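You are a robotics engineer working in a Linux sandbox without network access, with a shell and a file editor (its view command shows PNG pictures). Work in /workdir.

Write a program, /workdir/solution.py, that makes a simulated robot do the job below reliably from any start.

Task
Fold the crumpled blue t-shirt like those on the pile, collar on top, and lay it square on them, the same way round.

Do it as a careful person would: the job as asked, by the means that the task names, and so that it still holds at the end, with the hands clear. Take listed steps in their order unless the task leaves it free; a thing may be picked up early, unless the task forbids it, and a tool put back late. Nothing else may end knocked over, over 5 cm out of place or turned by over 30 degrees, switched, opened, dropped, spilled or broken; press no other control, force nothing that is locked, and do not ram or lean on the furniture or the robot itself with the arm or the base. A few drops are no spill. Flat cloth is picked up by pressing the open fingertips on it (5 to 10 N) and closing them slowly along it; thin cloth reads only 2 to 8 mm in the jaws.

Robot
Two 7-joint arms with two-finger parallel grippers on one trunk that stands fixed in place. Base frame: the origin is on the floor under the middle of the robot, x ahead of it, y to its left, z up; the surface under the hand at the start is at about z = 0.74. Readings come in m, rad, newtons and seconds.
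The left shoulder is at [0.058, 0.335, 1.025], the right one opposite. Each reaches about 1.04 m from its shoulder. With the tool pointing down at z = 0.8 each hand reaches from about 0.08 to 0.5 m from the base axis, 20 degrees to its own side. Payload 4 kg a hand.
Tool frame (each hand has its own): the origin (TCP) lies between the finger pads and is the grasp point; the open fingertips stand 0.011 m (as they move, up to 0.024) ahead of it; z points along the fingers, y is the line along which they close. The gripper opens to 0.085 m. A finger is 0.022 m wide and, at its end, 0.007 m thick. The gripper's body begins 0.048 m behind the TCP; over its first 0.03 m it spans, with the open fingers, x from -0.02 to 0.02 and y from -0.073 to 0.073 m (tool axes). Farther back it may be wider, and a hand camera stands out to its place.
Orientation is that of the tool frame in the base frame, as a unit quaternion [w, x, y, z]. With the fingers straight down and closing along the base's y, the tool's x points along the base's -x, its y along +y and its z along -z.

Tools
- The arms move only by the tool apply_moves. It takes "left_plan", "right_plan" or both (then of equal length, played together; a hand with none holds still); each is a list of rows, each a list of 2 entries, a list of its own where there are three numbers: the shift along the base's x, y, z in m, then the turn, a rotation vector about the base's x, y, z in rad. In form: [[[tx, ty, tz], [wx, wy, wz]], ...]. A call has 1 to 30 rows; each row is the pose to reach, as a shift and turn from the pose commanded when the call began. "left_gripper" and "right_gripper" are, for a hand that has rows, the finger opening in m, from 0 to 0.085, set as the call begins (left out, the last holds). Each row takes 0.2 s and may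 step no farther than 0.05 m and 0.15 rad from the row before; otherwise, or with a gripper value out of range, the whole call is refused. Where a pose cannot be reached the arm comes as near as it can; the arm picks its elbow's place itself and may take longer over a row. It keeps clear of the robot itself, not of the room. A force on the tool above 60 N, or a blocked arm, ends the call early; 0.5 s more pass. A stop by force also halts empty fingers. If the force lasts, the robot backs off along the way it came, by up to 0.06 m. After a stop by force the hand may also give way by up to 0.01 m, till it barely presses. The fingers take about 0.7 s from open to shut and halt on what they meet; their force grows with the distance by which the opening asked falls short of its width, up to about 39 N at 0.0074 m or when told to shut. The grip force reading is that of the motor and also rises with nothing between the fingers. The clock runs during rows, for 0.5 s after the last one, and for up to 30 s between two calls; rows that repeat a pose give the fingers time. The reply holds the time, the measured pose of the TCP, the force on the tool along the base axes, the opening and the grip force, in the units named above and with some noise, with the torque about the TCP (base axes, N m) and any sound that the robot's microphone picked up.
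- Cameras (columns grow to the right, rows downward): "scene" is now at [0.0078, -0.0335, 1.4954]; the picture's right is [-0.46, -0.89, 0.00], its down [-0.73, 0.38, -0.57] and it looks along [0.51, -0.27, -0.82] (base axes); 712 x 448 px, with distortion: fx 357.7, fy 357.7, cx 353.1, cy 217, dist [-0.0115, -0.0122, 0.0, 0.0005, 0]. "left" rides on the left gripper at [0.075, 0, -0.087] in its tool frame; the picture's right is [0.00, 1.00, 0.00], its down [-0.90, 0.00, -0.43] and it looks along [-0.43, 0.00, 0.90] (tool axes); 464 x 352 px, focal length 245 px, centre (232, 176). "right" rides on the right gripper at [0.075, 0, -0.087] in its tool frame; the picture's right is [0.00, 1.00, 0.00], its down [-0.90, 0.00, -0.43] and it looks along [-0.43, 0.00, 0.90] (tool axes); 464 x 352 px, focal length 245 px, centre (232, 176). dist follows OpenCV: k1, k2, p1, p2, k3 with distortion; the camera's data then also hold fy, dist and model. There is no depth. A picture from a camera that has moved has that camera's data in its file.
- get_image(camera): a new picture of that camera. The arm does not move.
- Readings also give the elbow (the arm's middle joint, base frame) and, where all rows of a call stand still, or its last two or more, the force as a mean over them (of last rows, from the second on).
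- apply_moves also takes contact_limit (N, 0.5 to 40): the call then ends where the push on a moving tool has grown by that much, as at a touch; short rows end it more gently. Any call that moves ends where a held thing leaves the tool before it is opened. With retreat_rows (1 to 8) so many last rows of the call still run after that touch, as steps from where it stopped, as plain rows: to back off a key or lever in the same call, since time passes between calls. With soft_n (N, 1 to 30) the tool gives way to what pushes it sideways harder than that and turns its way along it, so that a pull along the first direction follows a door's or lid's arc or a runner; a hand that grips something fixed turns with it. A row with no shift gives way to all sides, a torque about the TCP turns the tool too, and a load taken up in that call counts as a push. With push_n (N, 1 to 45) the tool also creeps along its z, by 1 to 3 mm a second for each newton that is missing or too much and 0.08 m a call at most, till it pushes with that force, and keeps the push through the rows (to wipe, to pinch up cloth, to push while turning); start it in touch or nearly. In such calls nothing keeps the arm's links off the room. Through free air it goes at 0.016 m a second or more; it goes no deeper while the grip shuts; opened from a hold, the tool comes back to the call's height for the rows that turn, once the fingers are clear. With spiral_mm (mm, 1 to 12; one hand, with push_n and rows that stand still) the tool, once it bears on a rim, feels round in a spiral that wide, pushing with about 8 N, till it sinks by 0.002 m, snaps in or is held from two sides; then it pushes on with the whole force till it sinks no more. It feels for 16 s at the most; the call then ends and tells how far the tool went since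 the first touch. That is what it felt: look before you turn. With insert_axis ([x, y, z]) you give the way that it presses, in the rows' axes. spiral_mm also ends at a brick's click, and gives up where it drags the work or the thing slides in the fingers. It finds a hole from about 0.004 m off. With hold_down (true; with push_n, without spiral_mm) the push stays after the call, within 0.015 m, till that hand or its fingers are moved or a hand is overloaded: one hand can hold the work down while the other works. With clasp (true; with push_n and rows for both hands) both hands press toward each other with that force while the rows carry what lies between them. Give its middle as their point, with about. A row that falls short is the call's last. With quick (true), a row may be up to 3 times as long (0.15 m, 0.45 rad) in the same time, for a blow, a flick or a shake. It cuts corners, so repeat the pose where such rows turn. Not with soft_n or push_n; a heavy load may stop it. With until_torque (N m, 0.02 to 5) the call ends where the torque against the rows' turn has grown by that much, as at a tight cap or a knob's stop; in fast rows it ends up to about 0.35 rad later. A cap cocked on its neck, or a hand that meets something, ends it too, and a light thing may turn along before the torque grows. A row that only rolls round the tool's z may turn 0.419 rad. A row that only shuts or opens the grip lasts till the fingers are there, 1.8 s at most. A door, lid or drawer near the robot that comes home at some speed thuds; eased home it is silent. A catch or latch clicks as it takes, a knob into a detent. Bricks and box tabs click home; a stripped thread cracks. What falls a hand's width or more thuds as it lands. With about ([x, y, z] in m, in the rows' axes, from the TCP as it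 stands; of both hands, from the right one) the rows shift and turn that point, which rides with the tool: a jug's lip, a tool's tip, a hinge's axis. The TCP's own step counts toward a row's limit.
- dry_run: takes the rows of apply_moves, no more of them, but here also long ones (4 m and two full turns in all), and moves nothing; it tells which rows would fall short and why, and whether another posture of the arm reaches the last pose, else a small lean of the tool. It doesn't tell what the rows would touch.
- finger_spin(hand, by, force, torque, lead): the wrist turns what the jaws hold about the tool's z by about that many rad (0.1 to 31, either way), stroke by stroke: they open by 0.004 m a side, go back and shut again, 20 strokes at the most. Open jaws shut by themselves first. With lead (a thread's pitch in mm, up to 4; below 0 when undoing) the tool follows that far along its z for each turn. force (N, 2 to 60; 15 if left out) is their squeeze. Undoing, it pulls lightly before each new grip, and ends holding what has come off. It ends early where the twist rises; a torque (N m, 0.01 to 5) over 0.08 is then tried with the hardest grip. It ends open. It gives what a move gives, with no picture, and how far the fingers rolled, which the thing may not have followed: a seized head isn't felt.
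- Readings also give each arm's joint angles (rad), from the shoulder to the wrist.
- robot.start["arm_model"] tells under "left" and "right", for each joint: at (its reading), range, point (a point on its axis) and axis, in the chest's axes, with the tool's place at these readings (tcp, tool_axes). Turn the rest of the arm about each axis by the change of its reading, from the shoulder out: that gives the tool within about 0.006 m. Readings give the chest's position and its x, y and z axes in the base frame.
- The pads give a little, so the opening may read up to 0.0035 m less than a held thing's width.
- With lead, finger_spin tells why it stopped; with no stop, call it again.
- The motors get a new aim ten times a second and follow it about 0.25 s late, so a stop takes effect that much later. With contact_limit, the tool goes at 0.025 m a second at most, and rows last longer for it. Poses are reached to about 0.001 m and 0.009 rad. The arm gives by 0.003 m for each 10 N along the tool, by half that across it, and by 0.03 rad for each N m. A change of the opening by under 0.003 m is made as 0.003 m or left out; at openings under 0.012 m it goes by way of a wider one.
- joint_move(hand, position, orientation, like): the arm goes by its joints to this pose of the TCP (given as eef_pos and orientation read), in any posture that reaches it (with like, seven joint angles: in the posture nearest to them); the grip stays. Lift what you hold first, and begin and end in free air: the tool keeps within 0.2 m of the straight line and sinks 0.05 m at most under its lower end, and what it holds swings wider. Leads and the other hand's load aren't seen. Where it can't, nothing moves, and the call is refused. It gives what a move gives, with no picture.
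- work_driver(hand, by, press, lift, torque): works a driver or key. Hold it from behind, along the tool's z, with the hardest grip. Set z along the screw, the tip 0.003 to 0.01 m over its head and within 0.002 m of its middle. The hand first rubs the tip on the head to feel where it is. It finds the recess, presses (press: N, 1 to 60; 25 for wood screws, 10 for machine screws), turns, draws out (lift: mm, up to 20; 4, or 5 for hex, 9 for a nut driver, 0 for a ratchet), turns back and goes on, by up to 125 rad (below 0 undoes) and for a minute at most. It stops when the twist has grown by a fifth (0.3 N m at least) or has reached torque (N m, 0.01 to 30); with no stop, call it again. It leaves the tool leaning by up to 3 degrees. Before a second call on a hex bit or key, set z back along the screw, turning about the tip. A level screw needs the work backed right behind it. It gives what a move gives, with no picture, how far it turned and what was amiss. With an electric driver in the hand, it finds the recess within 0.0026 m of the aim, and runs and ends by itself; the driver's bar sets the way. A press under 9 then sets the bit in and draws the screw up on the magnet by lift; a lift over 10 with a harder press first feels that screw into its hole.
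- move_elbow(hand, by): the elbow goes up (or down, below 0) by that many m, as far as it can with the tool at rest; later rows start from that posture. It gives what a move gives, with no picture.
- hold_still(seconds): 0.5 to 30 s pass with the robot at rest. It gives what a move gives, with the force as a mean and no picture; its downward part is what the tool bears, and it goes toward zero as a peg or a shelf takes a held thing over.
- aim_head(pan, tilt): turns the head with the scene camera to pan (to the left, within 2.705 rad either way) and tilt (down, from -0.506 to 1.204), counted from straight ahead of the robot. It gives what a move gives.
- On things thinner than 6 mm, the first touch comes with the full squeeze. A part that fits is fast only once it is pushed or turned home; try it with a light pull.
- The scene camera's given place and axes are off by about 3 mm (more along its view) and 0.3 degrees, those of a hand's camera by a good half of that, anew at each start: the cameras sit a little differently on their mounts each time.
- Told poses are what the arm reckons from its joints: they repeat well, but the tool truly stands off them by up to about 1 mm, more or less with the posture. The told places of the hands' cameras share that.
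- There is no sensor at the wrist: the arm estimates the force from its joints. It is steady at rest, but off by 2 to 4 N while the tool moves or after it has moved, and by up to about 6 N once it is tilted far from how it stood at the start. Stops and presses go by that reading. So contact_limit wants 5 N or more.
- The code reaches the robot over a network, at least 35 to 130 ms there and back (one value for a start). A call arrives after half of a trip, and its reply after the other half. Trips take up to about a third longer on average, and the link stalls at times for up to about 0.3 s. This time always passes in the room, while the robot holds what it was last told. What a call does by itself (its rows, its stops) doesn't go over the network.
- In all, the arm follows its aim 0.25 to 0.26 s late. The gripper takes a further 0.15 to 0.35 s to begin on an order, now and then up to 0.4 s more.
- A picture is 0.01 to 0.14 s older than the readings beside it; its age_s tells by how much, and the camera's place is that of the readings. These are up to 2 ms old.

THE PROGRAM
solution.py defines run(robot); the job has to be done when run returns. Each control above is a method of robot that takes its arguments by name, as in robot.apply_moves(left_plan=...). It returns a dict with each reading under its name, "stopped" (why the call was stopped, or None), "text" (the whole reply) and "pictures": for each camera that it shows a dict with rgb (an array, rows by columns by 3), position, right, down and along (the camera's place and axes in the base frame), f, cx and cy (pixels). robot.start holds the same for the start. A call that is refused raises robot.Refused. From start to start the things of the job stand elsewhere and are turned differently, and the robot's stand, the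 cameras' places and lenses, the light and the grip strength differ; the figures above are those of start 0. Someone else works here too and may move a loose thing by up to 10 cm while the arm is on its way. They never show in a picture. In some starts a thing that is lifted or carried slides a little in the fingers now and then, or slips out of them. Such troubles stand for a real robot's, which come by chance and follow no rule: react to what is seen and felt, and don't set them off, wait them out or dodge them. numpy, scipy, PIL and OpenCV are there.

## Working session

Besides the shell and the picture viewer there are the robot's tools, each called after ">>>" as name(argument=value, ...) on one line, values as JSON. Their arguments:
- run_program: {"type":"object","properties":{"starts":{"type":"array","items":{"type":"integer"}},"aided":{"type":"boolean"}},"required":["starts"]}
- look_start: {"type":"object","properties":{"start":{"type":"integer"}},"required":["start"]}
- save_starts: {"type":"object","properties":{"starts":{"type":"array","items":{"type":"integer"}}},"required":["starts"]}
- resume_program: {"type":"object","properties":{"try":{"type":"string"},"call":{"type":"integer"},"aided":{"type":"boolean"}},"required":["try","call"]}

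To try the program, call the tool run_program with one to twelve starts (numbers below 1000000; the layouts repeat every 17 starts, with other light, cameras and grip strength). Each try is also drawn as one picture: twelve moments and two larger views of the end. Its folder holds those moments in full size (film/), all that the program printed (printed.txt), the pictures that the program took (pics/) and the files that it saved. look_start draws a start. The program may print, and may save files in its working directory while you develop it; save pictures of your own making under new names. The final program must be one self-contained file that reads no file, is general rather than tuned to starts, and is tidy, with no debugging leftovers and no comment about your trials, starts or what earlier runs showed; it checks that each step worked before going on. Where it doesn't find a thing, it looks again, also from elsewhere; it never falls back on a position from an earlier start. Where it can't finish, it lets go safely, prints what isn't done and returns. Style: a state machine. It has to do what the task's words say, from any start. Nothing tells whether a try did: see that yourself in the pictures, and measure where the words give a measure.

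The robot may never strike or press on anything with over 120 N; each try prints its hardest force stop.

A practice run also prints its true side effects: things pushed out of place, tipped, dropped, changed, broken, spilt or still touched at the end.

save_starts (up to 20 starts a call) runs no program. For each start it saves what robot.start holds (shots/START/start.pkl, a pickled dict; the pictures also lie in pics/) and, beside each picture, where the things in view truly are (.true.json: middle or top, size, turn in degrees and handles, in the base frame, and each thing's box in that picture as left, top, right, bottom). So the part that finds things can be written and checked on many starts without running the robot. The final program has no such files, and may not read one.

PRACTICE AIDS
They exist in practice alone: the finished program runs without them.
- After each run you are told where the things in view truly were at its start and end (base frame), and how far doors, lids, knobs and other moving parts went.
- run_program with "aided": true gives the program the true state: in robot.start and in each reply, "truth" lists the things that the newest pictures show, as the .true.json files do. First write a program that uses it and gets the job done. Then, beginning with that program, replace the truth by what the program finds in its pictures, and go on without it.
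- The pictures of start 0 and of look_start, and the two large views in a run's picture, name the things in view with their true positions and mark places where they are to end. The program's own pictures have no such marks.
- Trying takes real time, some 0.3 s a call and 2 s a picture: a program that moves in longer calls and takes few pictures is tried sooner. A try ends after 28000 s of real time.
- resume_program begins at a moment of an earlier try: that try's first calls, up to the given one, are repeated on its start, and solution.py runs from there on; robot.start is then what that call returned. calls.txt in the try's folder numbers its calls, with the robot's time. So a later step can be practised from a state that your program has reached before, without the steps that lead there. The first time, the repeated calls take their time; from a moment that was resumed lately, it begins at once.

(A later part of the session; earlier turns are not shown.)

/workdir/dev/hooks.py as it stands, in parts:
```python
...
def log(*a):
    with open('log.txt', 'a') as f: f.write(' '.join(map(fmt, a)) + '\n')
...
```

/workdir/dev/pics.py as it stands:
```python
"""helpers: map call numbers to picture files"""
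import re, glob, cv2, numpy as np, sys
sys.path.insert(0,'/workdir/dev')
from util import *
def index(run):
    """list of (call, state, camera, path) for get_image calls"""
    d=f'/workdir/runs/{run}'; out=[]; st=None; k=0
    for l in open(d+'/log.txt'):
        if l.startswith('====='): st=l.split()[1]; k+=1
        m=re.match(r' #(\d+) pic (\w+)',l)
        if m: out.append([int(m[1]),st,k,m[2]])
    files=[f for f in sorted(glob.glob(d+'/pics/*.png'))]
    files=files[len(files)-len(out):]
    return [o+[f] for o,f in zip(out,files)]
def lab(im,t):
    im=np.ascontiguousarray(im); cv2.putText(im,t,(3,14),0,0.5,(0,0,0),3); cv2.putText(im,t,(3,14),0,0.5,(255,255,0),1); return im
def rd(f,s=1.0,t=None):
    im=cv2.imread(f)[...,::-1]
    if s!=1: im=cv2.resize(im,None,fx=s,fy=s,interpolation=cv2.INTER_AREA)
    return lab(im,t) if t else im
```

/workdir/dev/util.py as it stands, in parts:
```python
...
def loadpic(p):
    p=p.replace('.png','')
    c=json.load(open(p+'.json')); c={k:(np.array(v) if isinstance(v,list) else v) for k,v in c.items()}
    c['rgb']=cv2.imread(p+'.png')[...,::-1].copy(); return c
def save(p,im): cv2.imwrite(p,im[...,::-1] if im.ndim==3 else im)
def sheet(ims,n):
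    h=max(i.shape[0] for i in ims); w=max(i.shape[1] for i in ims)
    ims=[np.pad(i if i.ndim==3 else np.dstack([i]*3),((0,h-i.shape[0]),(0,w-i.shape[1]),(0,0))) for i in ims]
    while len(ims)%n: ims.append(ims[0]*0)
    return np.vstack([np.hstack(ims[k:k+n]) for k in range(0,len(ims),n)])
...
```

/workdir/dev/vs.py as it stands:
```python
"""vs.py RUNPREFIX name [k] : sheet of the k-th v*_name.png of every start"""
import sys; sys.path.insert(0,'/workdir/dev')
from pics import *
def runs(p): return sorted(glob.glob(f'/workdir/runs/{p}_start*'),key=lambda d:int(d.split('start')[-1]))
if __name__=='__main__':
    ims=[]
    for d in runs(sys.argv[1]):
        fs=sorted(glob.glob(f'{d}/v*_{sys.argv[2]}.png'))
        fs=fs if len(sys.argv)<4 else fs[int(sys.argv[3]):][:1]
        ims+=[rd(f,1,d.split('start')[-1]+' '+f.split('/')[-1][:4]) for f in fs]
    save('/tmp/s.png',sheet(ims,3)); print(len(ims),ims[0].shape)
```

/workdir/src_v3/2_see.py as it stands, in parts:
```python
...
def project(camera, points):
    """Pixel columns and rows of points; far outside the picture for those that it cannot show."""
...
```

View /tmp/s.png

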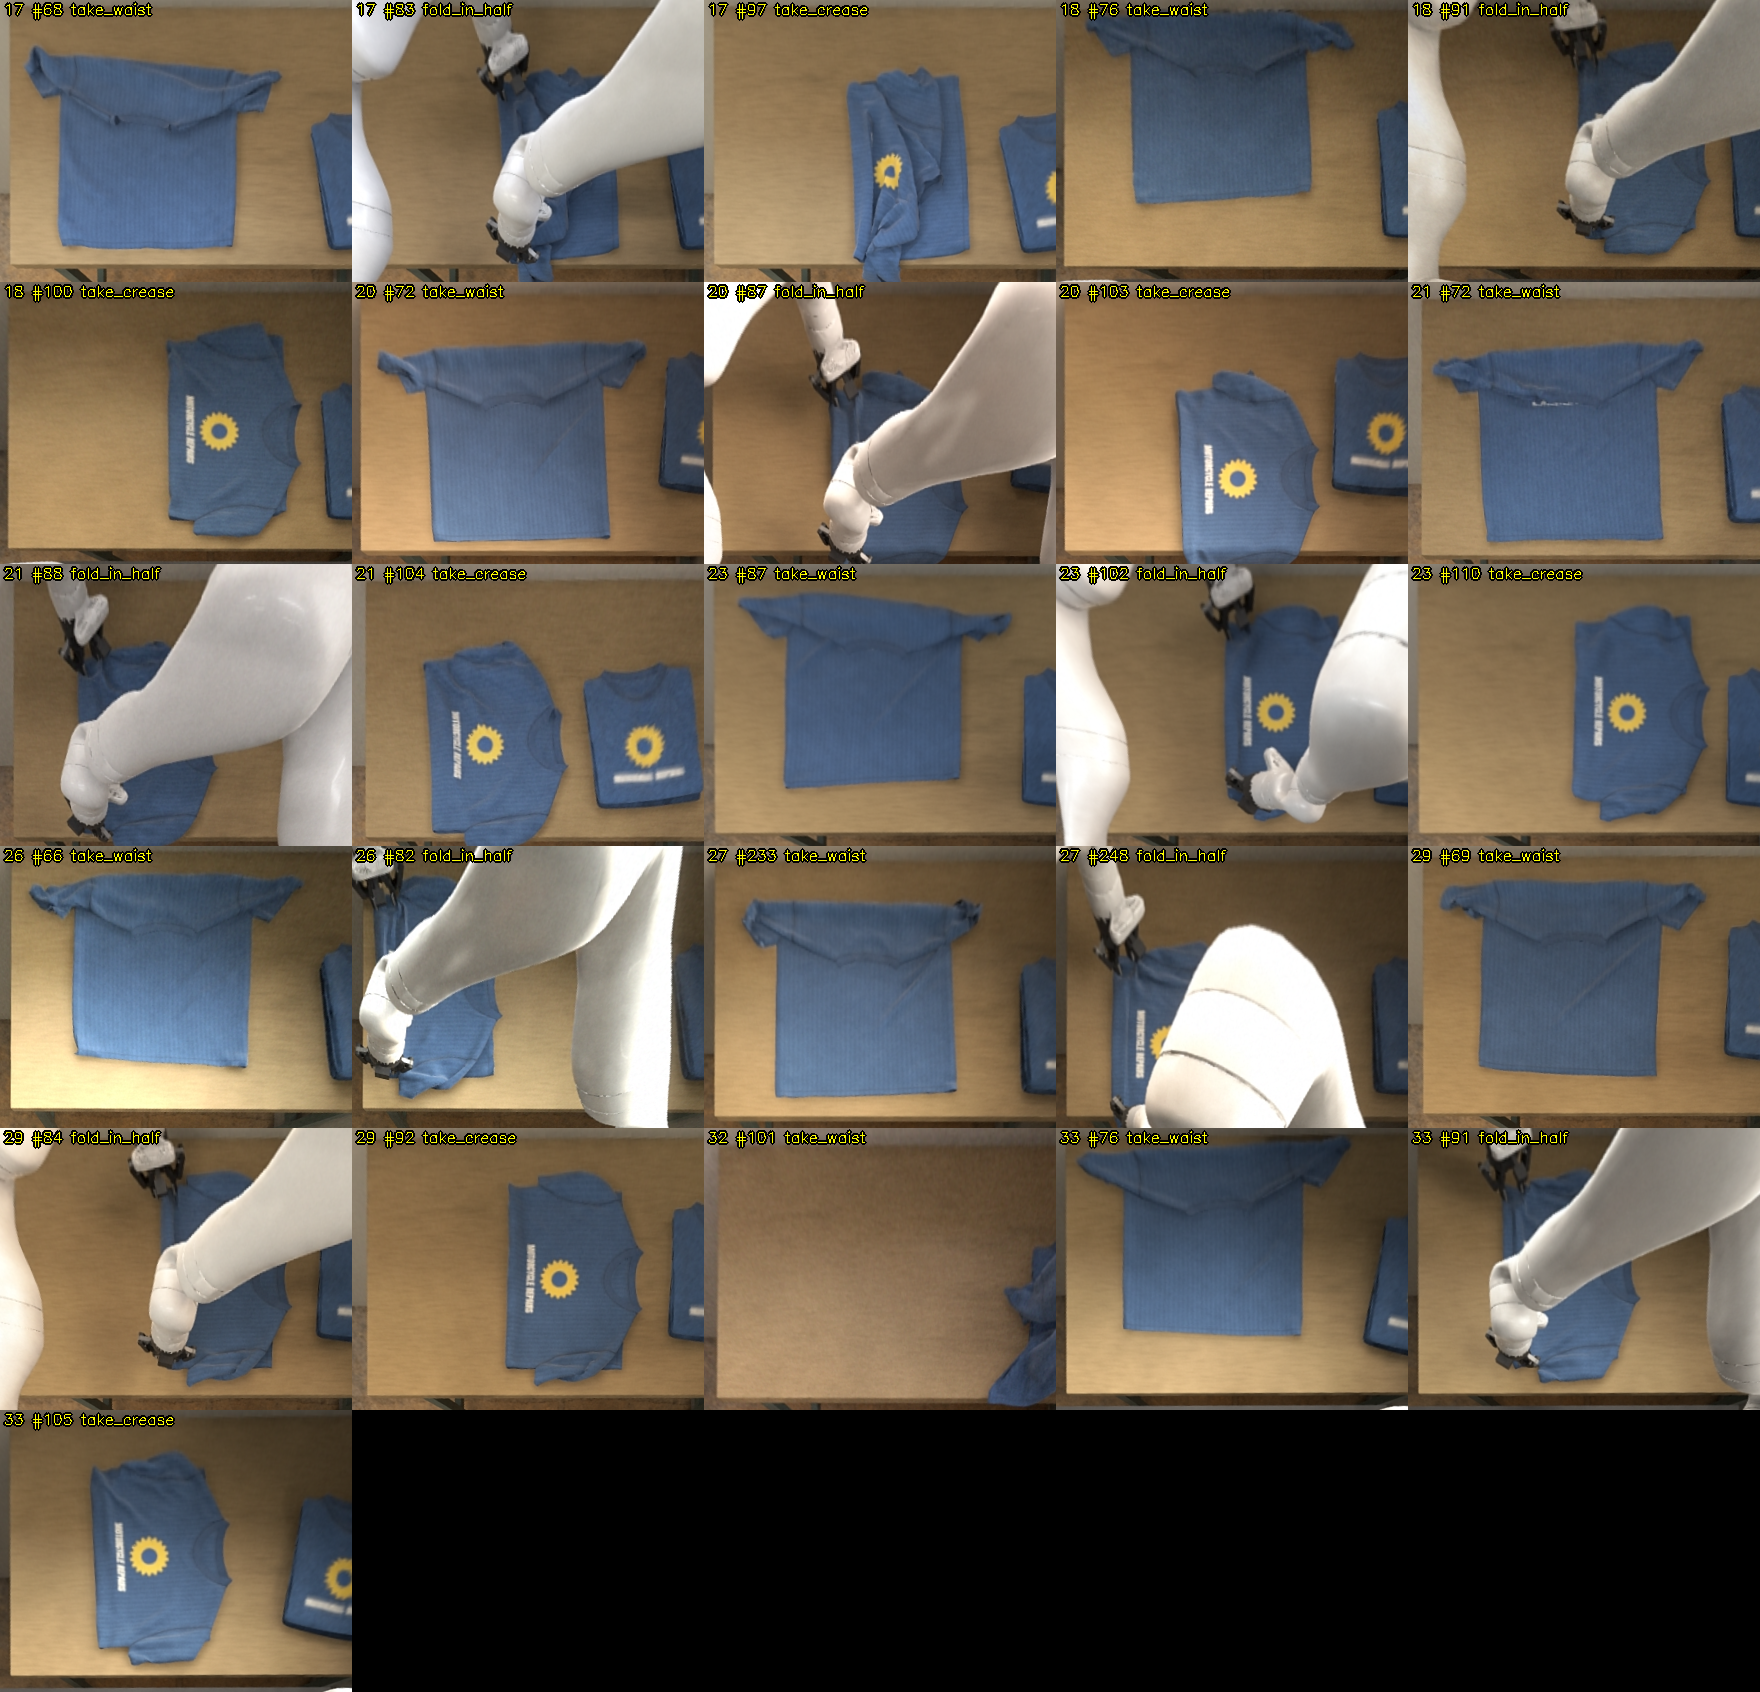

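```bash
cd /workdir && cat > dev/pn.py <<'EOF'
"""pn.py RUN cols scale start:a-b[:cams] ...: pictures by call number"""
import sys; sys.path.insert(0,'/workdir/dev')
from pics import *
a=sys.argv; ims=[]
for spec in a[4:]:
    s,r,*c=spec.split(':'); lo,hi=map(int,(r+'-'+r).split('-')[:2])
    for x in index(f'{a[1]}_start{s}'):
        if lo<=x[0]<=hi and (not c or x[3] in c[0]):
            im=rd(x[4]); k=float(a[3])*500/im.shape[1]; ims.append(lab(cv2.resize(im,None,fx=k,fy=k,interpolation=cv2.INTER_AREA),f'{s} #{x[0]} {x[1]} {x[3]}'))
save('/tmp/s.png',sheet(ims,int(a[2]))); print(len(ims))
EOF
python dev/pn.py 014 4 0.9 17:70-84 29:77-81 32:80-101:scene,right; sed -n '/===== take_waist/,/===== fetch/p' runs/014_start17/log.txt | grep -v " pic " | cut -c1-170;  sed -n '/===== spread/,$p' runs/014_start32/log.txt | grep -v " pic " | cut -c1-170
```

```text
16
===== take_waist call 67.0 wall 1180.2212
HEM <[0.399 0.181] -1.5 [-1.  1. -1.]> 1.33 [0.4075, 0.405] [0.4025, -0.05]
 #69 apply_moves l10,r10 real 3 t=116.7 | [0.739 0.388 0.082] F[2.4, 2.7, -0.7] w0.0449 e0.37 | [ 0.735 -0.043  0.085] F[0.2, 0.6, -0.4] w0.0456 e-0.22 
 #73 apply_moves l3,r3 real 19 t=119.1 | [0.739 0.388 0.002] F[3.2, 0.9, 1.8] w0.0449 e0.38 | [ 0.736 -0.043  0.004] F[1.6, 1.3, 3.1] w0.0456 e-0.21 
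 #74 apply_moves l2,r2 real 15 t=120.1 | [0.739 0.388 0.002] F[0.7, 0.8, 5.9] w0.0452 e0.38 | [ 0.736 -0.043  0.004] F[0.5, 0.6, 4.8] w0.0456 e-0.21 
 #75 apply_moves l1,r1 real 101 t=125.7 | [0.739 0.388 0.005] F[-0.7, 0.9, 6.4] w0.0035 e0.38 | [ 0.736 -0.041  0.006] F[0.5, 1.9, 7.6] w0.0039 e-0.21 
===== fold_in_half call 77.0 wall 1329.1163
 #78 apply_moves l25,r25 real 107 t=131.9 | [ 0.801 -0.229  0.436] F[-1.6, 1.0, -2.7] w0.0027 e0.11 | [ 0.368 -0.231  0.405] F[2.4, 1.0, -0.8] w0.0035 e-0.33 
   miss 0.0068
 #79 hold_still  real 14 t=133.0 | [ 0.801 -0.228  0.436] F[-1.6, 1.2, -3.2] w0.0027 e0.11 | [ 0.368 -0.231  0.405] F[2.1, 1.0, -0.7] w0.0035 e-0.33 
 #81 apply_moves l18,r18 real 134 t=138.5 | [0.802 0.143 0.01 ] F[-0.2, 1.9, 2.2] w0.0027 e0.27 | [0.368 0.143 0.021] F[0.3, -1.5, 0.5] w0.0035 e-0.10 
 #82 apply_moves l1,r1 real 51 t=140.3 | [0.802 0.143 0.01 ] F[0.9, 0.3, 0.9] w0.0398 e0.27 | [0.368 0.143 0.021] F[0.0, -1.1, -0.1] w0.0406 e-0.10 
 #86 apply_moves l9,r9 real 62 t=143.5 | [0.801 0.173 0.129] F[1.9, 1.6, -1.5] w0.0398 e0.30 | [0.368 0.173 0.139] F[1.3, -0.1, -1.9] w0.0406 e-0.16 
 #87 apply_moves r6 real 11 t=145.5 | [0.802 0.173 0.129] F[1.8, 2.8, -1.3] w0.0398 e0.30 | [ 0.368 -0.077  0.2  ] F[-0.9, 0.6, -0.5] w0.0406 e-0.31 
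 #88 joint_move  real 5 t=149.9 | [0.802 0.173 0.129] F[2.2, 0.9, 0.4] w0.0398 e0.30 | [ 0.558 -0.329  0.62 ] F[0.9, -0.9, -1.4] w0.0406 e-0.34 
 #89 apply_moves l6 real 4 t=152.6 | [0.626 0.211 0.36 ] F[1.8, 2.6, -1.7] w0.0398 e0.36 | [ 0.558 -0.328  0.62 ] F[0.7, -0.4, -1.2] w0.0406 e-0.34 
 #90 joint_move  real 9 t=159.9 | [0.559 0.328 0.62 ] F[0.4, 2.0, -2.9] w0.0398 e0.33 | [ 0.559 -0.329  0.62 ] F[0.8, 0.0, -0.9] w0.0406 e-0.34 
===== fetch_pile call 90.0 wall 1747.9022
===== spread call 40.0 wall 751.0567
 #41 apply_moves l20,r20 real 83 t=78.5 | [0.269 0.515 0.551] F[0.6, -3.0, 0.2] w0.0044 e0.27 | [ 0.27  -0.151  0.55 ] F[1.5, 1.5, -0.2] w0.0044 e-0.38 
 #43 apply_moves l16,r16 real 56 t=82.6 | [0.911 0.501 0.109] F[-0.3, -1.5, 2.0] w0.0044 e0.44 | [ 0.91  -0.136  0.109] F[-0.7, 0.1, 1.3] w0.0044 e-0.24 
print area 48.8125
sleeve fit <[1.078 0.015] 154.4 [-1.  1. -1.]> 0.6175 face up 1.0
 #45 apply_moves l2,r2 real 21 t=84.3 | [0.91  0.466 0.061] F[0.7, -0.8, 2.5] w0.004 e0.43 | [ 0.91  -0.101  0.06 ] F[-0.2, -0.2, 0.7] w0.004 e-0.23 
 #46 apply_moves l1,r1 real 18 t=85.8 | [0.91  0.465 0.061] F[1.2, -0.6, 1.9] w0.0401 e0.43 | [ 0.91  -0.101  0.06 ] F[-0.2, -0.2, 0.9] w0.0401 e-0.23 
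 #50 apply_moves l4,r4 real 6 t=87.7 | [0.91  0.466 0.179] F[1.0, -0.2, 1.2] w0.0401 e0.43 | [ 0.909 -0.101  0.179] F[-0.6, -1.5, 2.1] w0.0401 e-0.23 
 #51 apply_moves r7 real 2 t=90.0 | [0.91  0.466 0.18 ] F[1.9, 0.0, 1.2] w0.0401 e0.43 | [ 0.619 -0.181  0.361] F[-0.2, -1.4, 0.9] w0.0401 e-0.30 
 #52 joint_move  real 2 t=92.5 | [0.91  0.466 0.18 ] F[1.0, -0.5, 1.7] w0.0401 e0.43 | [ 0.559 -0.328  0.619] F[-2.5, -0.3, 0.8] w0.0401 e-0.34 
 #53 apply_moves l7 real 3 t=94.8 | [0.631 0.423 0.36 ] F[1.0, -0.3, -0.1] w0.0401 e0.39 | [ 0.559 -0.328  0.618] F[0.5, -0.4, 2.2] w0.0401 e-0.34 
 #54 joint_move  real 2 t=96.9 | [0.558 0.328 0.62 ] F[1.7, -1.6, 1.2] w0.0401 e0.33 | [ 0.559 -0.328  0.618] F[-1.5, -1.6, 1.9] w0.0401 e-0.34 
===== pick_up call 54.0 wall 957.8287
print area 28.8125
sleeve fit <[0.435 0.147] 2.2 [-1.  1. -1.]> 1.3675 face up 1.0
 #56 apply_moves l9 real 2 t=100.1 | [0.463 0.36  0.081] F[1.1, -0.4, 1.4] w0.05 e0.35 | [ 0.559 -0.328  0.619] F[-0.9, -2.3, 2.2] w0.0401 e-0.34 
 #59 apply_moves l2 real 4 t=101.3 | [0.462 0.361 0.002] F[2.4, -1.2, 0.4] w0.05 e0.35 | [ 0.559 -0.328  0.618] F[0.1, -0.6, 1.5] w0.0401 e-0.34 
 #60 apply_moves l2 real 10 t=102.4 | [0.462 0.361 0.001] F[0.4, -0.2, 9.8] w0.0503 e0.36 | [ 0.558 -0.328  0.619] F[-0.1, -0.5, 1.4] w0.0401 e-0.34 
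 #61 apply_moves l1 real 30 t=105.0 | [0.464 0.36  0.004] F[0.3, -3.3, 9.3] w0.004 e0.35 | [ 0.558 -0.328  0.619] F[-0.2, -0.2, 3.0] w0.0401 e-0.34 
 #63 apply_moves l9 real 35 t=107.7 | [0.539 0.093 0.347] F[0.8, -1.0, -0.6] w0.0036 e0.33 | [ 0.559 -0.328  0.619] F[0.5, -0.6, 1.2] w0.0401 e-0.34 
 #64 apply_moves l19,r19 real 98 t=113.1 | [0.54  0.063 0.939] F[3.3, -4.9, 0.4] w0.0036 e0.37 | [ 0.5   -0.099  0.151] F[2.8, 0.8, -1.5] w0.0851 e-0.36 
===== take_lowest call 64.0 wall 1142.7479
   hangs 113.1 0.23 0.0077
 #66 apply_moves l2 real 15 t=114.3 | [0.54  0.062 0.885] F[3.5, -3.7, 5.0] w0.0036 e0.38 | [ 0.5   -0.099  0.151] F[2.8, 0.8, -1.5] w0.0851 e-0.36 
   hangs 114.3 0.1575 0.002
LOWEST [0.5654, 0.0065, 0.165] holder [0.5395, 0.0623, 0.8853]
 #70 apply_moves r6 real 28 t=116.6 | [0.54  0.062 0.885] F[2.5, -5.1, 3.0] w0.0036 e0.38 | [0.568 0.025 0.183] F[2.3, 0.0, -0.8] w0.0851 e-0.26 
 #71 apply_moves r1 real 35 t=118.9 | [0.54  0.062 0.885] F[2.6, -5.3, 3.0] w0.0036 e0.38 | [0.568 0.025 0.183] F[2.5, -0.1, -0.8] w0.0029 e-0.26 
LENGTH 0.7039 2.0
===== spread call 73.0 wall 1240.1116
 #74 apply_moves l20,r20 real 90 t=124.0 | [0.269 0.513 0.551] F[0.5, -3.0, 1.4] w0.0032 e0.27 | [ 0.27 -0.15  0.55] F[0.8, 1.1, -1.2] w0.0025 e-0.39 
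 #76 apply_moves l16,r16 real 75 t=128.9 | [0.911 0.5   0.11 ] F[-1.4, -2.9, 2.1] w0.0032 e0.45 | [ 0.91  -0.135  0.111] F[0.1, -1.8, 0.1] w0.0025 e-0.23 
print area 0.0
sleeve fit <[1.124 0.416] -137.5 [-1.  1. -1.]> 0.815 face up 0.0
 #78 apply_moves l1 real 28 t=130.7 | [0.911 0.5   0.11 ] F[-1.4, -2.1, 2.5] w0.0405 e0.45 | [ 0.91  -0.135  0.112] F[0.1, -1.9, 0.1] w0.0025 e-0.23 
 #81 apply_moves l4 real 34 t=132.3 | [0.909 0.5   0.23 ] F[0.5, -1.4, 0.8] w0.0405 e0.44 | [ 0.91  -0.135  0.112] F[-0.4, -1.2, 0.7] w0.0025 e-0.23 
 #82 apply_moves l9 real 81 t=135.2 | [0.521 0.312 0.082] F[0.6, 0.5, -0.3] w0.0503 e0.40 | [ 0.91  -0.134  0.111] F[-0.4, -0.1, 2.0] w0.0025 e-0.23 
 #84 apply_moves l2 real 29 t=136.4 | [0.522 0.311 0.002] F[0.9, -1.8, 1.2] w0.0503 e0.40 | [ 0.91  -0.134  0.112] F[1.1, -0.2, 1.6] w0.0025 e-0.23 
 #85 apply_moves l2 real 27 t=137.4 | [0.522 0.312 0.001] F[-0.3, -1.5, 5.4] w0.0503 e0.40 | [ 0.91  -0.134  0.112] F[1.2, -0.1, 1.6] w0.0025 e-0.23 
 #86 apply_moves l1 real 83 t=140.8 | [0.523 0.311 0.004] F[1.6, -0.2, 6.3] w0.004 e0.40 | [ 0.91  -0.134  0.112] F[1.1, -0.1, 1.6] w0.0025 e-0.23 
===== lay_by_sleeves call 87.0 wall 1709.296
 #88 apply_moves l18,r18 real 106 t=145.2 | [0.267 0.492 0.603] F[0.0, -4.4, -1.0] w0.004 e0.26 | [ 0.27  -0.129  0.605] F[3.4, 3.7, 0.1] w0.0025 e-0.40 
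 #90 apply_moves l17,r17 real 87 t=149.4 | [0.916 0.497 0.04 ] F[-0.8, -2.5, 1.4] w0.004 e0.43 | [ 0.916 -0.129  0.04 ] F[1.4, 2.8, -0.1] w0.0025 e-0.22 
 #92 apply_moves l1,r1 real 37 t=151.8 | [0.917 0.497 0.039] F[-0.4, -1.1, 1.2] w0.0401 e0.43 | [ 0.916 -0.13   0.039] F[0.9, 0.0, 0.8] w0.0405 e-0.22 
 #96 apply_moves l4,r4 real 22 t=153.7 | [0.914 0.495 0.16 ] F[0.5, -0.8, 0.2] w0.0401 e0.42 | [ 0.915 -0.13   0.16 ] F[0.0, -1.7, 1.0] w0.0405 e-0.23 
 #97 apply_moves l7 real 25 t=156.1 | [0.629 0.442 0.36 ] F[2.7, 0.3, 1.6] w0.0401 e0.38 | [ 0.915 -0.13   0.16 ] F[-0.1, -1.9, 0.8] w0.0405 e-0.23 
 #98 joint_move  real 21 t=158.0 | [0.558 0.329 0.62 ] F[0.8, -3.0, 2.5] w0.0401 e0.34 | [ 0.915 -0.13   0.16 ] F[-0.1, -1.1, 1.2] w0.0405 e-0.23 
 #99 apply_moves r7 real 30 t=160.1 | [0.558 0.328 0.62 ] F[0.9, -2.6, 2.5] w0.0401 e0.34 | [ 0.624 -0.2    0.359] F[1.1, -1.5, -0.6] w0.0405 e-0.29 
 #100 joint_move  real 37 t=162.1 | [0.558 0.328 0.62 ] F[0.0, -1.4, 2.0] w0.0401 e0.34 | [ 0.558 -0.329  0.62 ] F[-0.9, -1.1, -1.3] w0.0405 e-0.34 
===== take_waist call 100.0 wall 2092.3759
HEM <[ 0.512 -0.913] 19.9 [-1.  1. -1.]> 0.24 None None
SETBACK the hem does not lie on the table
 #103 apply_moves l1,r1 real 17 t=163.8 | [0.558 0.328 0.62 ] F[-0.1, -1.4, 1.9] w0.06 e0.34 | [ 0.558 -0.329  0.62 ] F[0.1, -1.0, -0.3] w0.0604 e-0.34 
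END wall 2118.256
```

View /tmp/s.png

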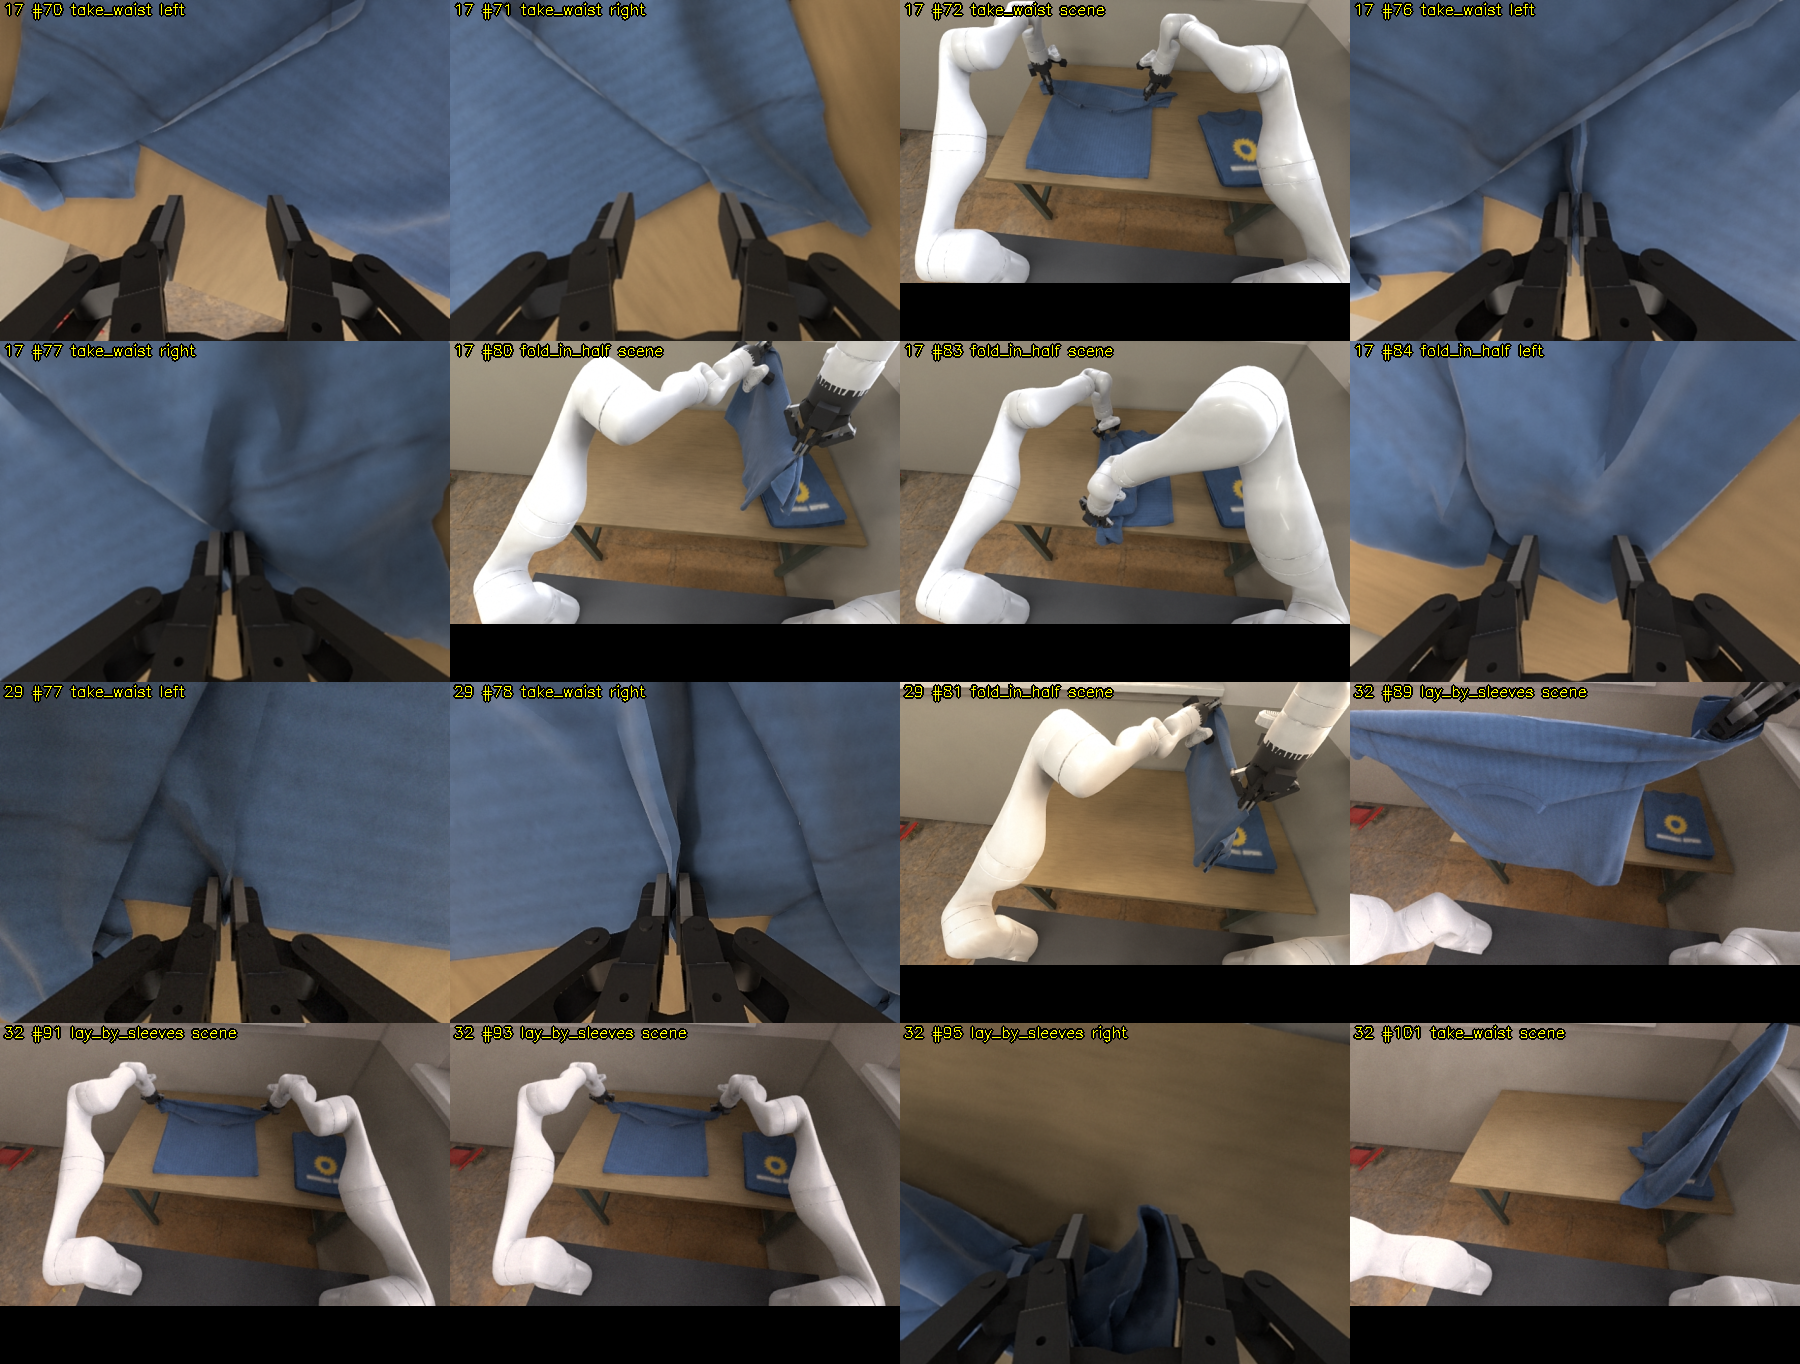

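```bash
cd /workdir && grep -E "=====|LENGTH|sleeve fit|SETBACK" runs/014_start27/log.txt | cut -c1-100 | paste -sd' ' | sed 's/===== /\n/g' | cut -c1-160; cat runs/014_start27/printed.txt; tail -22 runs/014_start24/log.txt | grep -v " pic " | cut -c1-190; for s in 20 21 29 33; do grep "pic scene {" runs/014_start$s/log.txt | tail -1 | cut -c1-230; done; python dev/pn.py 014 4 0.9 30:1-9 27:55-232:scene >/dev/null; python - <<'EOF'
import sys; sys.path.insert(0,'/workdir/dev')
from pics import *
I=[x for x in index('014_start30')][:2]+[x for x in index('014_start27') if x[3]=='scene' and x[1] in('spread','pick_up')]
J=I[:2]
for g in sorted({x[2] for x in I[2:]}):
    K=[x for x in I[2:] if x[2]==g]; J+=K[:1] if K[0][1]=='pick_up' else K[:2]
save('/tmp/s.png',sheet([rd(x[4],0.62,f'#{x[0]} {x[1]}') for x in J],4))
EOF
```

```text
survey call 0.0 wall 0.0441 
pick_up call 13.0 wall 35.0271 sleeve fit <[ 0.454 -0.266] 315.8 [-1.  1. -1.]> 0.2925 face up 0.0 
take_lowest call 20.0 wall 323.7141 LENGTH 0.4275 1.0 
take_lowest call 32.0 wall 605.3868 LENGTH 0.7231 2.0 
spread call 39.0 wall 668.1166 sleeve fit <[ 1.148 -0.359] 115.7 [-1.  1. -1.]> 0.4475 face up 0.0 
pick_up call 53.0 wall 883.7676 sleeve fit <[ 1.145 -0.361] 115.3 [-1.  1. -1.]> 0.6 face up 0.0 
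take_lowest call 67.0 wall 1155.0248 LENGTH 0.6732 2.0 
take_lowest call 86.0 wall 1546.6108 LENGTH 0.7048 3.0 
spread call 95.0 wall 1724.4397 sleeve fit <[1.049 0.293] -95.6 [-1.  1. -1.]> 0.3275 face up 0.0 
pick_up call 109.0 wall 1998.2829 sleeve fit <[ 0.816 -0.332] 51.9 [-1.  1. -1.]> 0.5175 face up 0.0 
take_lowest call 120.0 wall 2227.0254 LENGTH 0.7015 2.0 
spread call 129.0 wall 2353.6144 sleeve fit <[ 1.152 -0.339] 139.4 [-1.  1. -1.]> 0.5375 face up 0.0 
pick_up call 144.0 wall 2552.7242 sleeve fit <[ 1.164 -0.321] 143.7 [-1.  1. -1.]> 0.775 face up 0.0 
take_lowest call 154.0 wall 2702.3199 LENGTH 0.7037 2.0 
spread call 165.0 wall 2772.0971 sleeve fit <[1.092 0.181] -131.3 [-1.  1. -1.]> 0.7225 face up 1.0 
pick_up call 180.0 wall 2962.6695 sleeve fit <[1.091 0.184] 228.8 [-1.  1. -1.]> 0.9 face up 1.0 
take_lowest call 194.0 wall 3112.2096 LENGTH 0.6784 2.0 
spread call 203.0 wall 3167.1727 sleeve fit <[1.102 0.171] -131.5 [-1.  1. -1.]> 0.825 face up 0.0 
lay_by_sleeves call 217.0 wall 3376.4382 
take_waist call 232.0 wall 3556.0816 
fold_in_half call 242.0 wall 3649.6582 
fetch_pile call 255.0 wall 3856.7324
 #82 apply_moves l6 real 19 t=133.5 | [0.541 0.005 0.264] F[0.8, -0.8, 1.2] w0.0851 e0.27 | [ 0.539 -0.     1.018] F[-0.1, 1.0, 1.0] w0.0019 e-0.35 
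 #83 apply_moves l1 real 81 t=139.1 | [0.542 0.006 0.263] F[0.4, -0.7, 1.0] w0.0011 e0.27 | [ 0.539 -0.     1.018] F[0.0, 1.0, 1.3] w0.0019 e-0.35 
LENGTH 0.7552 2.0
===== spread call 85.0 wall 1548.5649
 #86 apply_moves l20,r20 real 100 t=143.1 | [0.467 0.186 0.545] F[-1.7, -1.0, -0.3] w0.0 e0.34 | [ 0.465 -0.433  0.677] F[0.2, 2.0, -1.5] w0.0019 e-0.29 stopped in row 14 (left hand): the he
SETBACK stopped in row 14 (left hand): the held thing left the tool; the commanded pose is now the measured one
 #88 apply_moves l4,r4 real 48 t=145.6 | [0.538 0.099 0.547] F[-0.3, -1.3, -1.0] w0.0 e0.30 | [ 0.536 -0.346  0.677] F[-0.7, 1.6, -0.2] w0.0019 e-0.31 
 #89 apply_moves l3,r3 real 33 t=147.6 | [ 0.645 -0.036  0.538] F[0.1, -0.8, -0.2] w0.0 e0.26 | [ 0.646 -0.216  0.668] F[0.0, 2.3, -0.5] w0.0019 e-0.40 
 #90 apply_moves l3,r3 real 32 t=149.6 | [ 0.644 -0.037  0.404] F[-0.6, -1.1, -1.0] w0.0 e0.23 | [ 0.646 -0.215  0.488] F[-1.2, 0.9, 0.6] w0.0019 e-0.41 
   swivel right 36.8255
 #91 move_elbow  real 23 t=151.2 | [ 0.644 -0.037  0.404] F[-0.7, -1.0, -0.8] w0.0 e0.23 | [ 0.646 -0.216  0.489] F[-1.0, 1.6, 0.3] w0.0019 e-0.37 
   swivel right 22.2438 [-0.236, 0.374, -0.745, 0.979, 0.365, 1.337, -0.19]
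 #92 apply_moves l7,r7 real 47 t=153.3 | [ 0.645 -0.035  0.14 ] F[-0.6, -1.1, -0.3] w0.0 e0.19 | [ 0.645 -0.216  0.14 ] F[0.0, 0.8, 2.1] w0.0019 e-0.37 
 #93 apply_moves l1,r1 real 43 t=155.9 | [ 0.645 -0.035  0.139] F[-0.4, -1.2, -0.6] w0.0604 e0.19 | [ 0.645 -0.216  0.14 ] F[0.2, 0.8, 1.8] w0.0604 e-0.37 
 #94 apply_moves l4,r4 real 35 t=158.1 | [ 0.645 -0.035  0.259] F[-0.3, -2.0, -0.1] w0.0604 e0.21 | [ 0.645 -0.215  0.259] F[0.0, 0.9, 1.2] w0.0604 e-0.38 
 #95 joint_move  real 4 t=160.5 | [ 0.645 -0.035  0.259] F[-0.3, -2.0, -0.4] w0.0604 e0.21 | [ 0.558 -0.329  0.619] F[0.8, 2.1, -0.8] w0.0604 e-0.34 
 #96 apply_moves l4 real 3 t=162.1 | [0.553 0.023 0.36 ] F[0.1, -1.3, -0.3] w0.0604 e0.28 | [ 0.559 -0.328  0.619] F[0.5, 2.1, 0.3] w0.0604 e-0.34 
 #97 joint_move  real 3 t=164.4 | [0.558 0.329 0.62 ] F[-0.5, -1.9, -0.3] w0.0604 e0.34 | [ 0.558 -0.328  0.619] F[0.5, 1.2, 0.7] w0.0604 e-0.34 
END wall 1922.1768
 #147 pic scene {'centre': [0.663, -0.463, 0.791], 'top_z': 0.829, 'corners': [[0.885, -0.313, 0.787], [0.555, -0.291, 0.793], [0.47, -0.555, 0.77], [0.868, -0.604, 0.775]], 'own_corners': [[0.594, -0.526, 0.795], [0.657, -0.422, 
 #143 pic scene {'centre': [0.587, -0.611, 0.793], 'top_z': 0.826, 'corners': [[0.786, -0.716, 0.791], [0.739, -0.434, 0.784], [0.414, -0.492, 0.796], [0.444, -0.741, 0.82]], 'own_corners': [[0.698, -0.551, 0.786], [0.685, -0.61, 
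 #125 pic scene {'centre': [0.539, -0.402, 0.796], 'top_z': 0.841, 'corners': [[0.71, -0.532, 0.792], [0.717, -0.253, 0.782], [0.394, -0.261, 0.795], [0.408, -0.53, 0.781]], 'own_corners': [[0.681, -0.366, 0.781], [0.62, -0.401, 0
 #152 pic scene {'centre': [0.45, -0.55, 0.792], 'top_z': 0.845, 'corners': [[0.647, -0.439, 0.785], [0.319, -0.39, 0.799], [0.293, -0.643, 0.811], [0.574, -0.723, 0.786]], 'own_corners': [[0.612, -0.533, 0.781], [0.555, -0.586, 0
```

View /tmp/s.png

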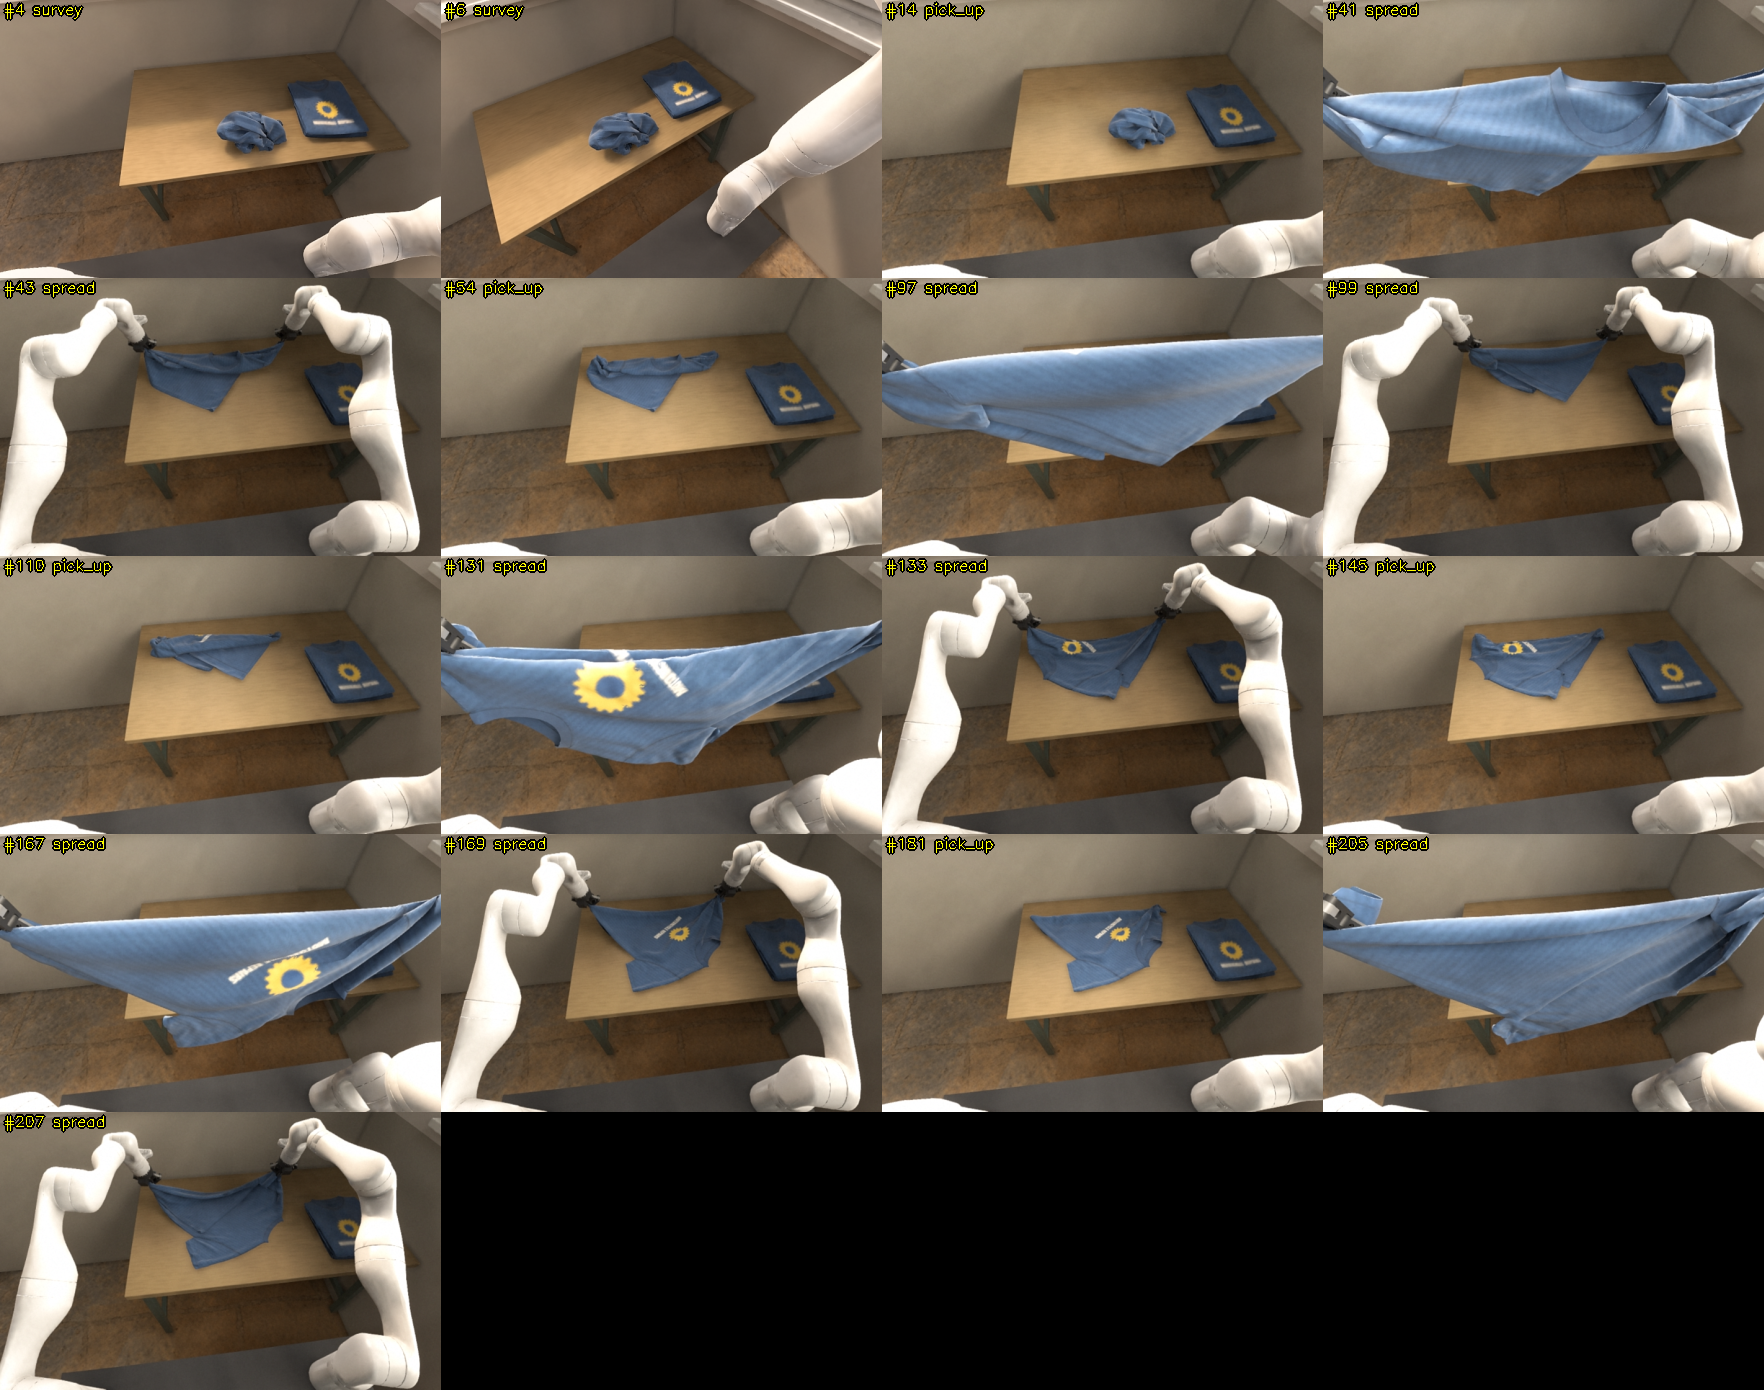

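```bash
cd /workdir && cat > dev/fin.py <<'EOF'
"""fin.py RUN [starts]: close views of the stacked shirt"""
import sys; sys.path.insert(0,'/workdir/dev')
from vs import *
a=sys.argv; ims=[]
for d in runs(a[1]):
    s=d.split('start')[-1]
    if a[2:] and s not in a[2:]: continue
    I=index(d.split('/')[-1]); C=[x for x in I if x[1]=='check_stack']
    for g in sorted({x[2] for x in C}):
        K=[x for x in C if x[2]==g]; S=[x for x in I if x[2]==g-1]
        p=np.array(re.findall(r'TRIAL \S+ <\[\s*(\S+)\s+(\S+?)\s*\]',open(d+'/log.txt').read())[-1],float)
        for x in [x for x in S if x[3]=='left'][-1:]+[x for x in K if x[3]!='scene'][:1]: ims.append(rd(x[4],1,f'{s} #{x[0]} {x[3]}'))
        for x in [x for x in S if x[3]=='scene'][-2:-1]+[x for x in K if x[3]=='scene'][-1:]:
            c=loadpic(x[4]); u,v=project(c,[*p,0.79]); ims.append(lab(cv2.resize(cv2.getRectSubPix(c['rgb'],(232,176),(float(u),float(v))),(464,352),interpolation=cv2.INTER_CUBIC),f'{s} #{x[0]}'))
ims=[(255*(i/255.)**0.7).astype(np.uint8) for i in ims]
save('/tmp/s.png',sheet(ims,4)); print(len(ims))
EOF
python dev/fin.py 014; for s in 20 21 29 33; do sed -n '/===== take_crease/,$p' runs/014_start$s/log.txt | grep -oE "#[0-9]+ pic scene.*top_z': [0-9.]+" | sed -E "s/ pic.*top_z'//" | paste -sd' '; done
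```

```text
16
#103: 0.779 #107: 0.779 #115: 1.218 #117: 1.325 #119: 1.031 #121: 0.829 #125: 0.829 #137: 0.829 #143: 0.829 #147: 0.829
#104: 0.779 #108: 0.779 #116: 1.215 #118: 1.319 #120: 1.027 #122: 0.827 #126: 0.827 #137: 0.827 #141: 0.826 #143: 0.826
#92: 0.776 #96: 0.776 #104: 1.22 #106: 1.326 #108: 1.035 #110: 0.842 #114: 0.84 #125: 0.841
#105: 0.771 #109: 0.771 #117: 1.222 #119: 1.326 #121: 1.037 #123: 0.835 #127: 1.323 #129: 1.005 #132: 0.846 #136: 0.845 #147: 0.845 #150: 0.845 #152: 0.845
```

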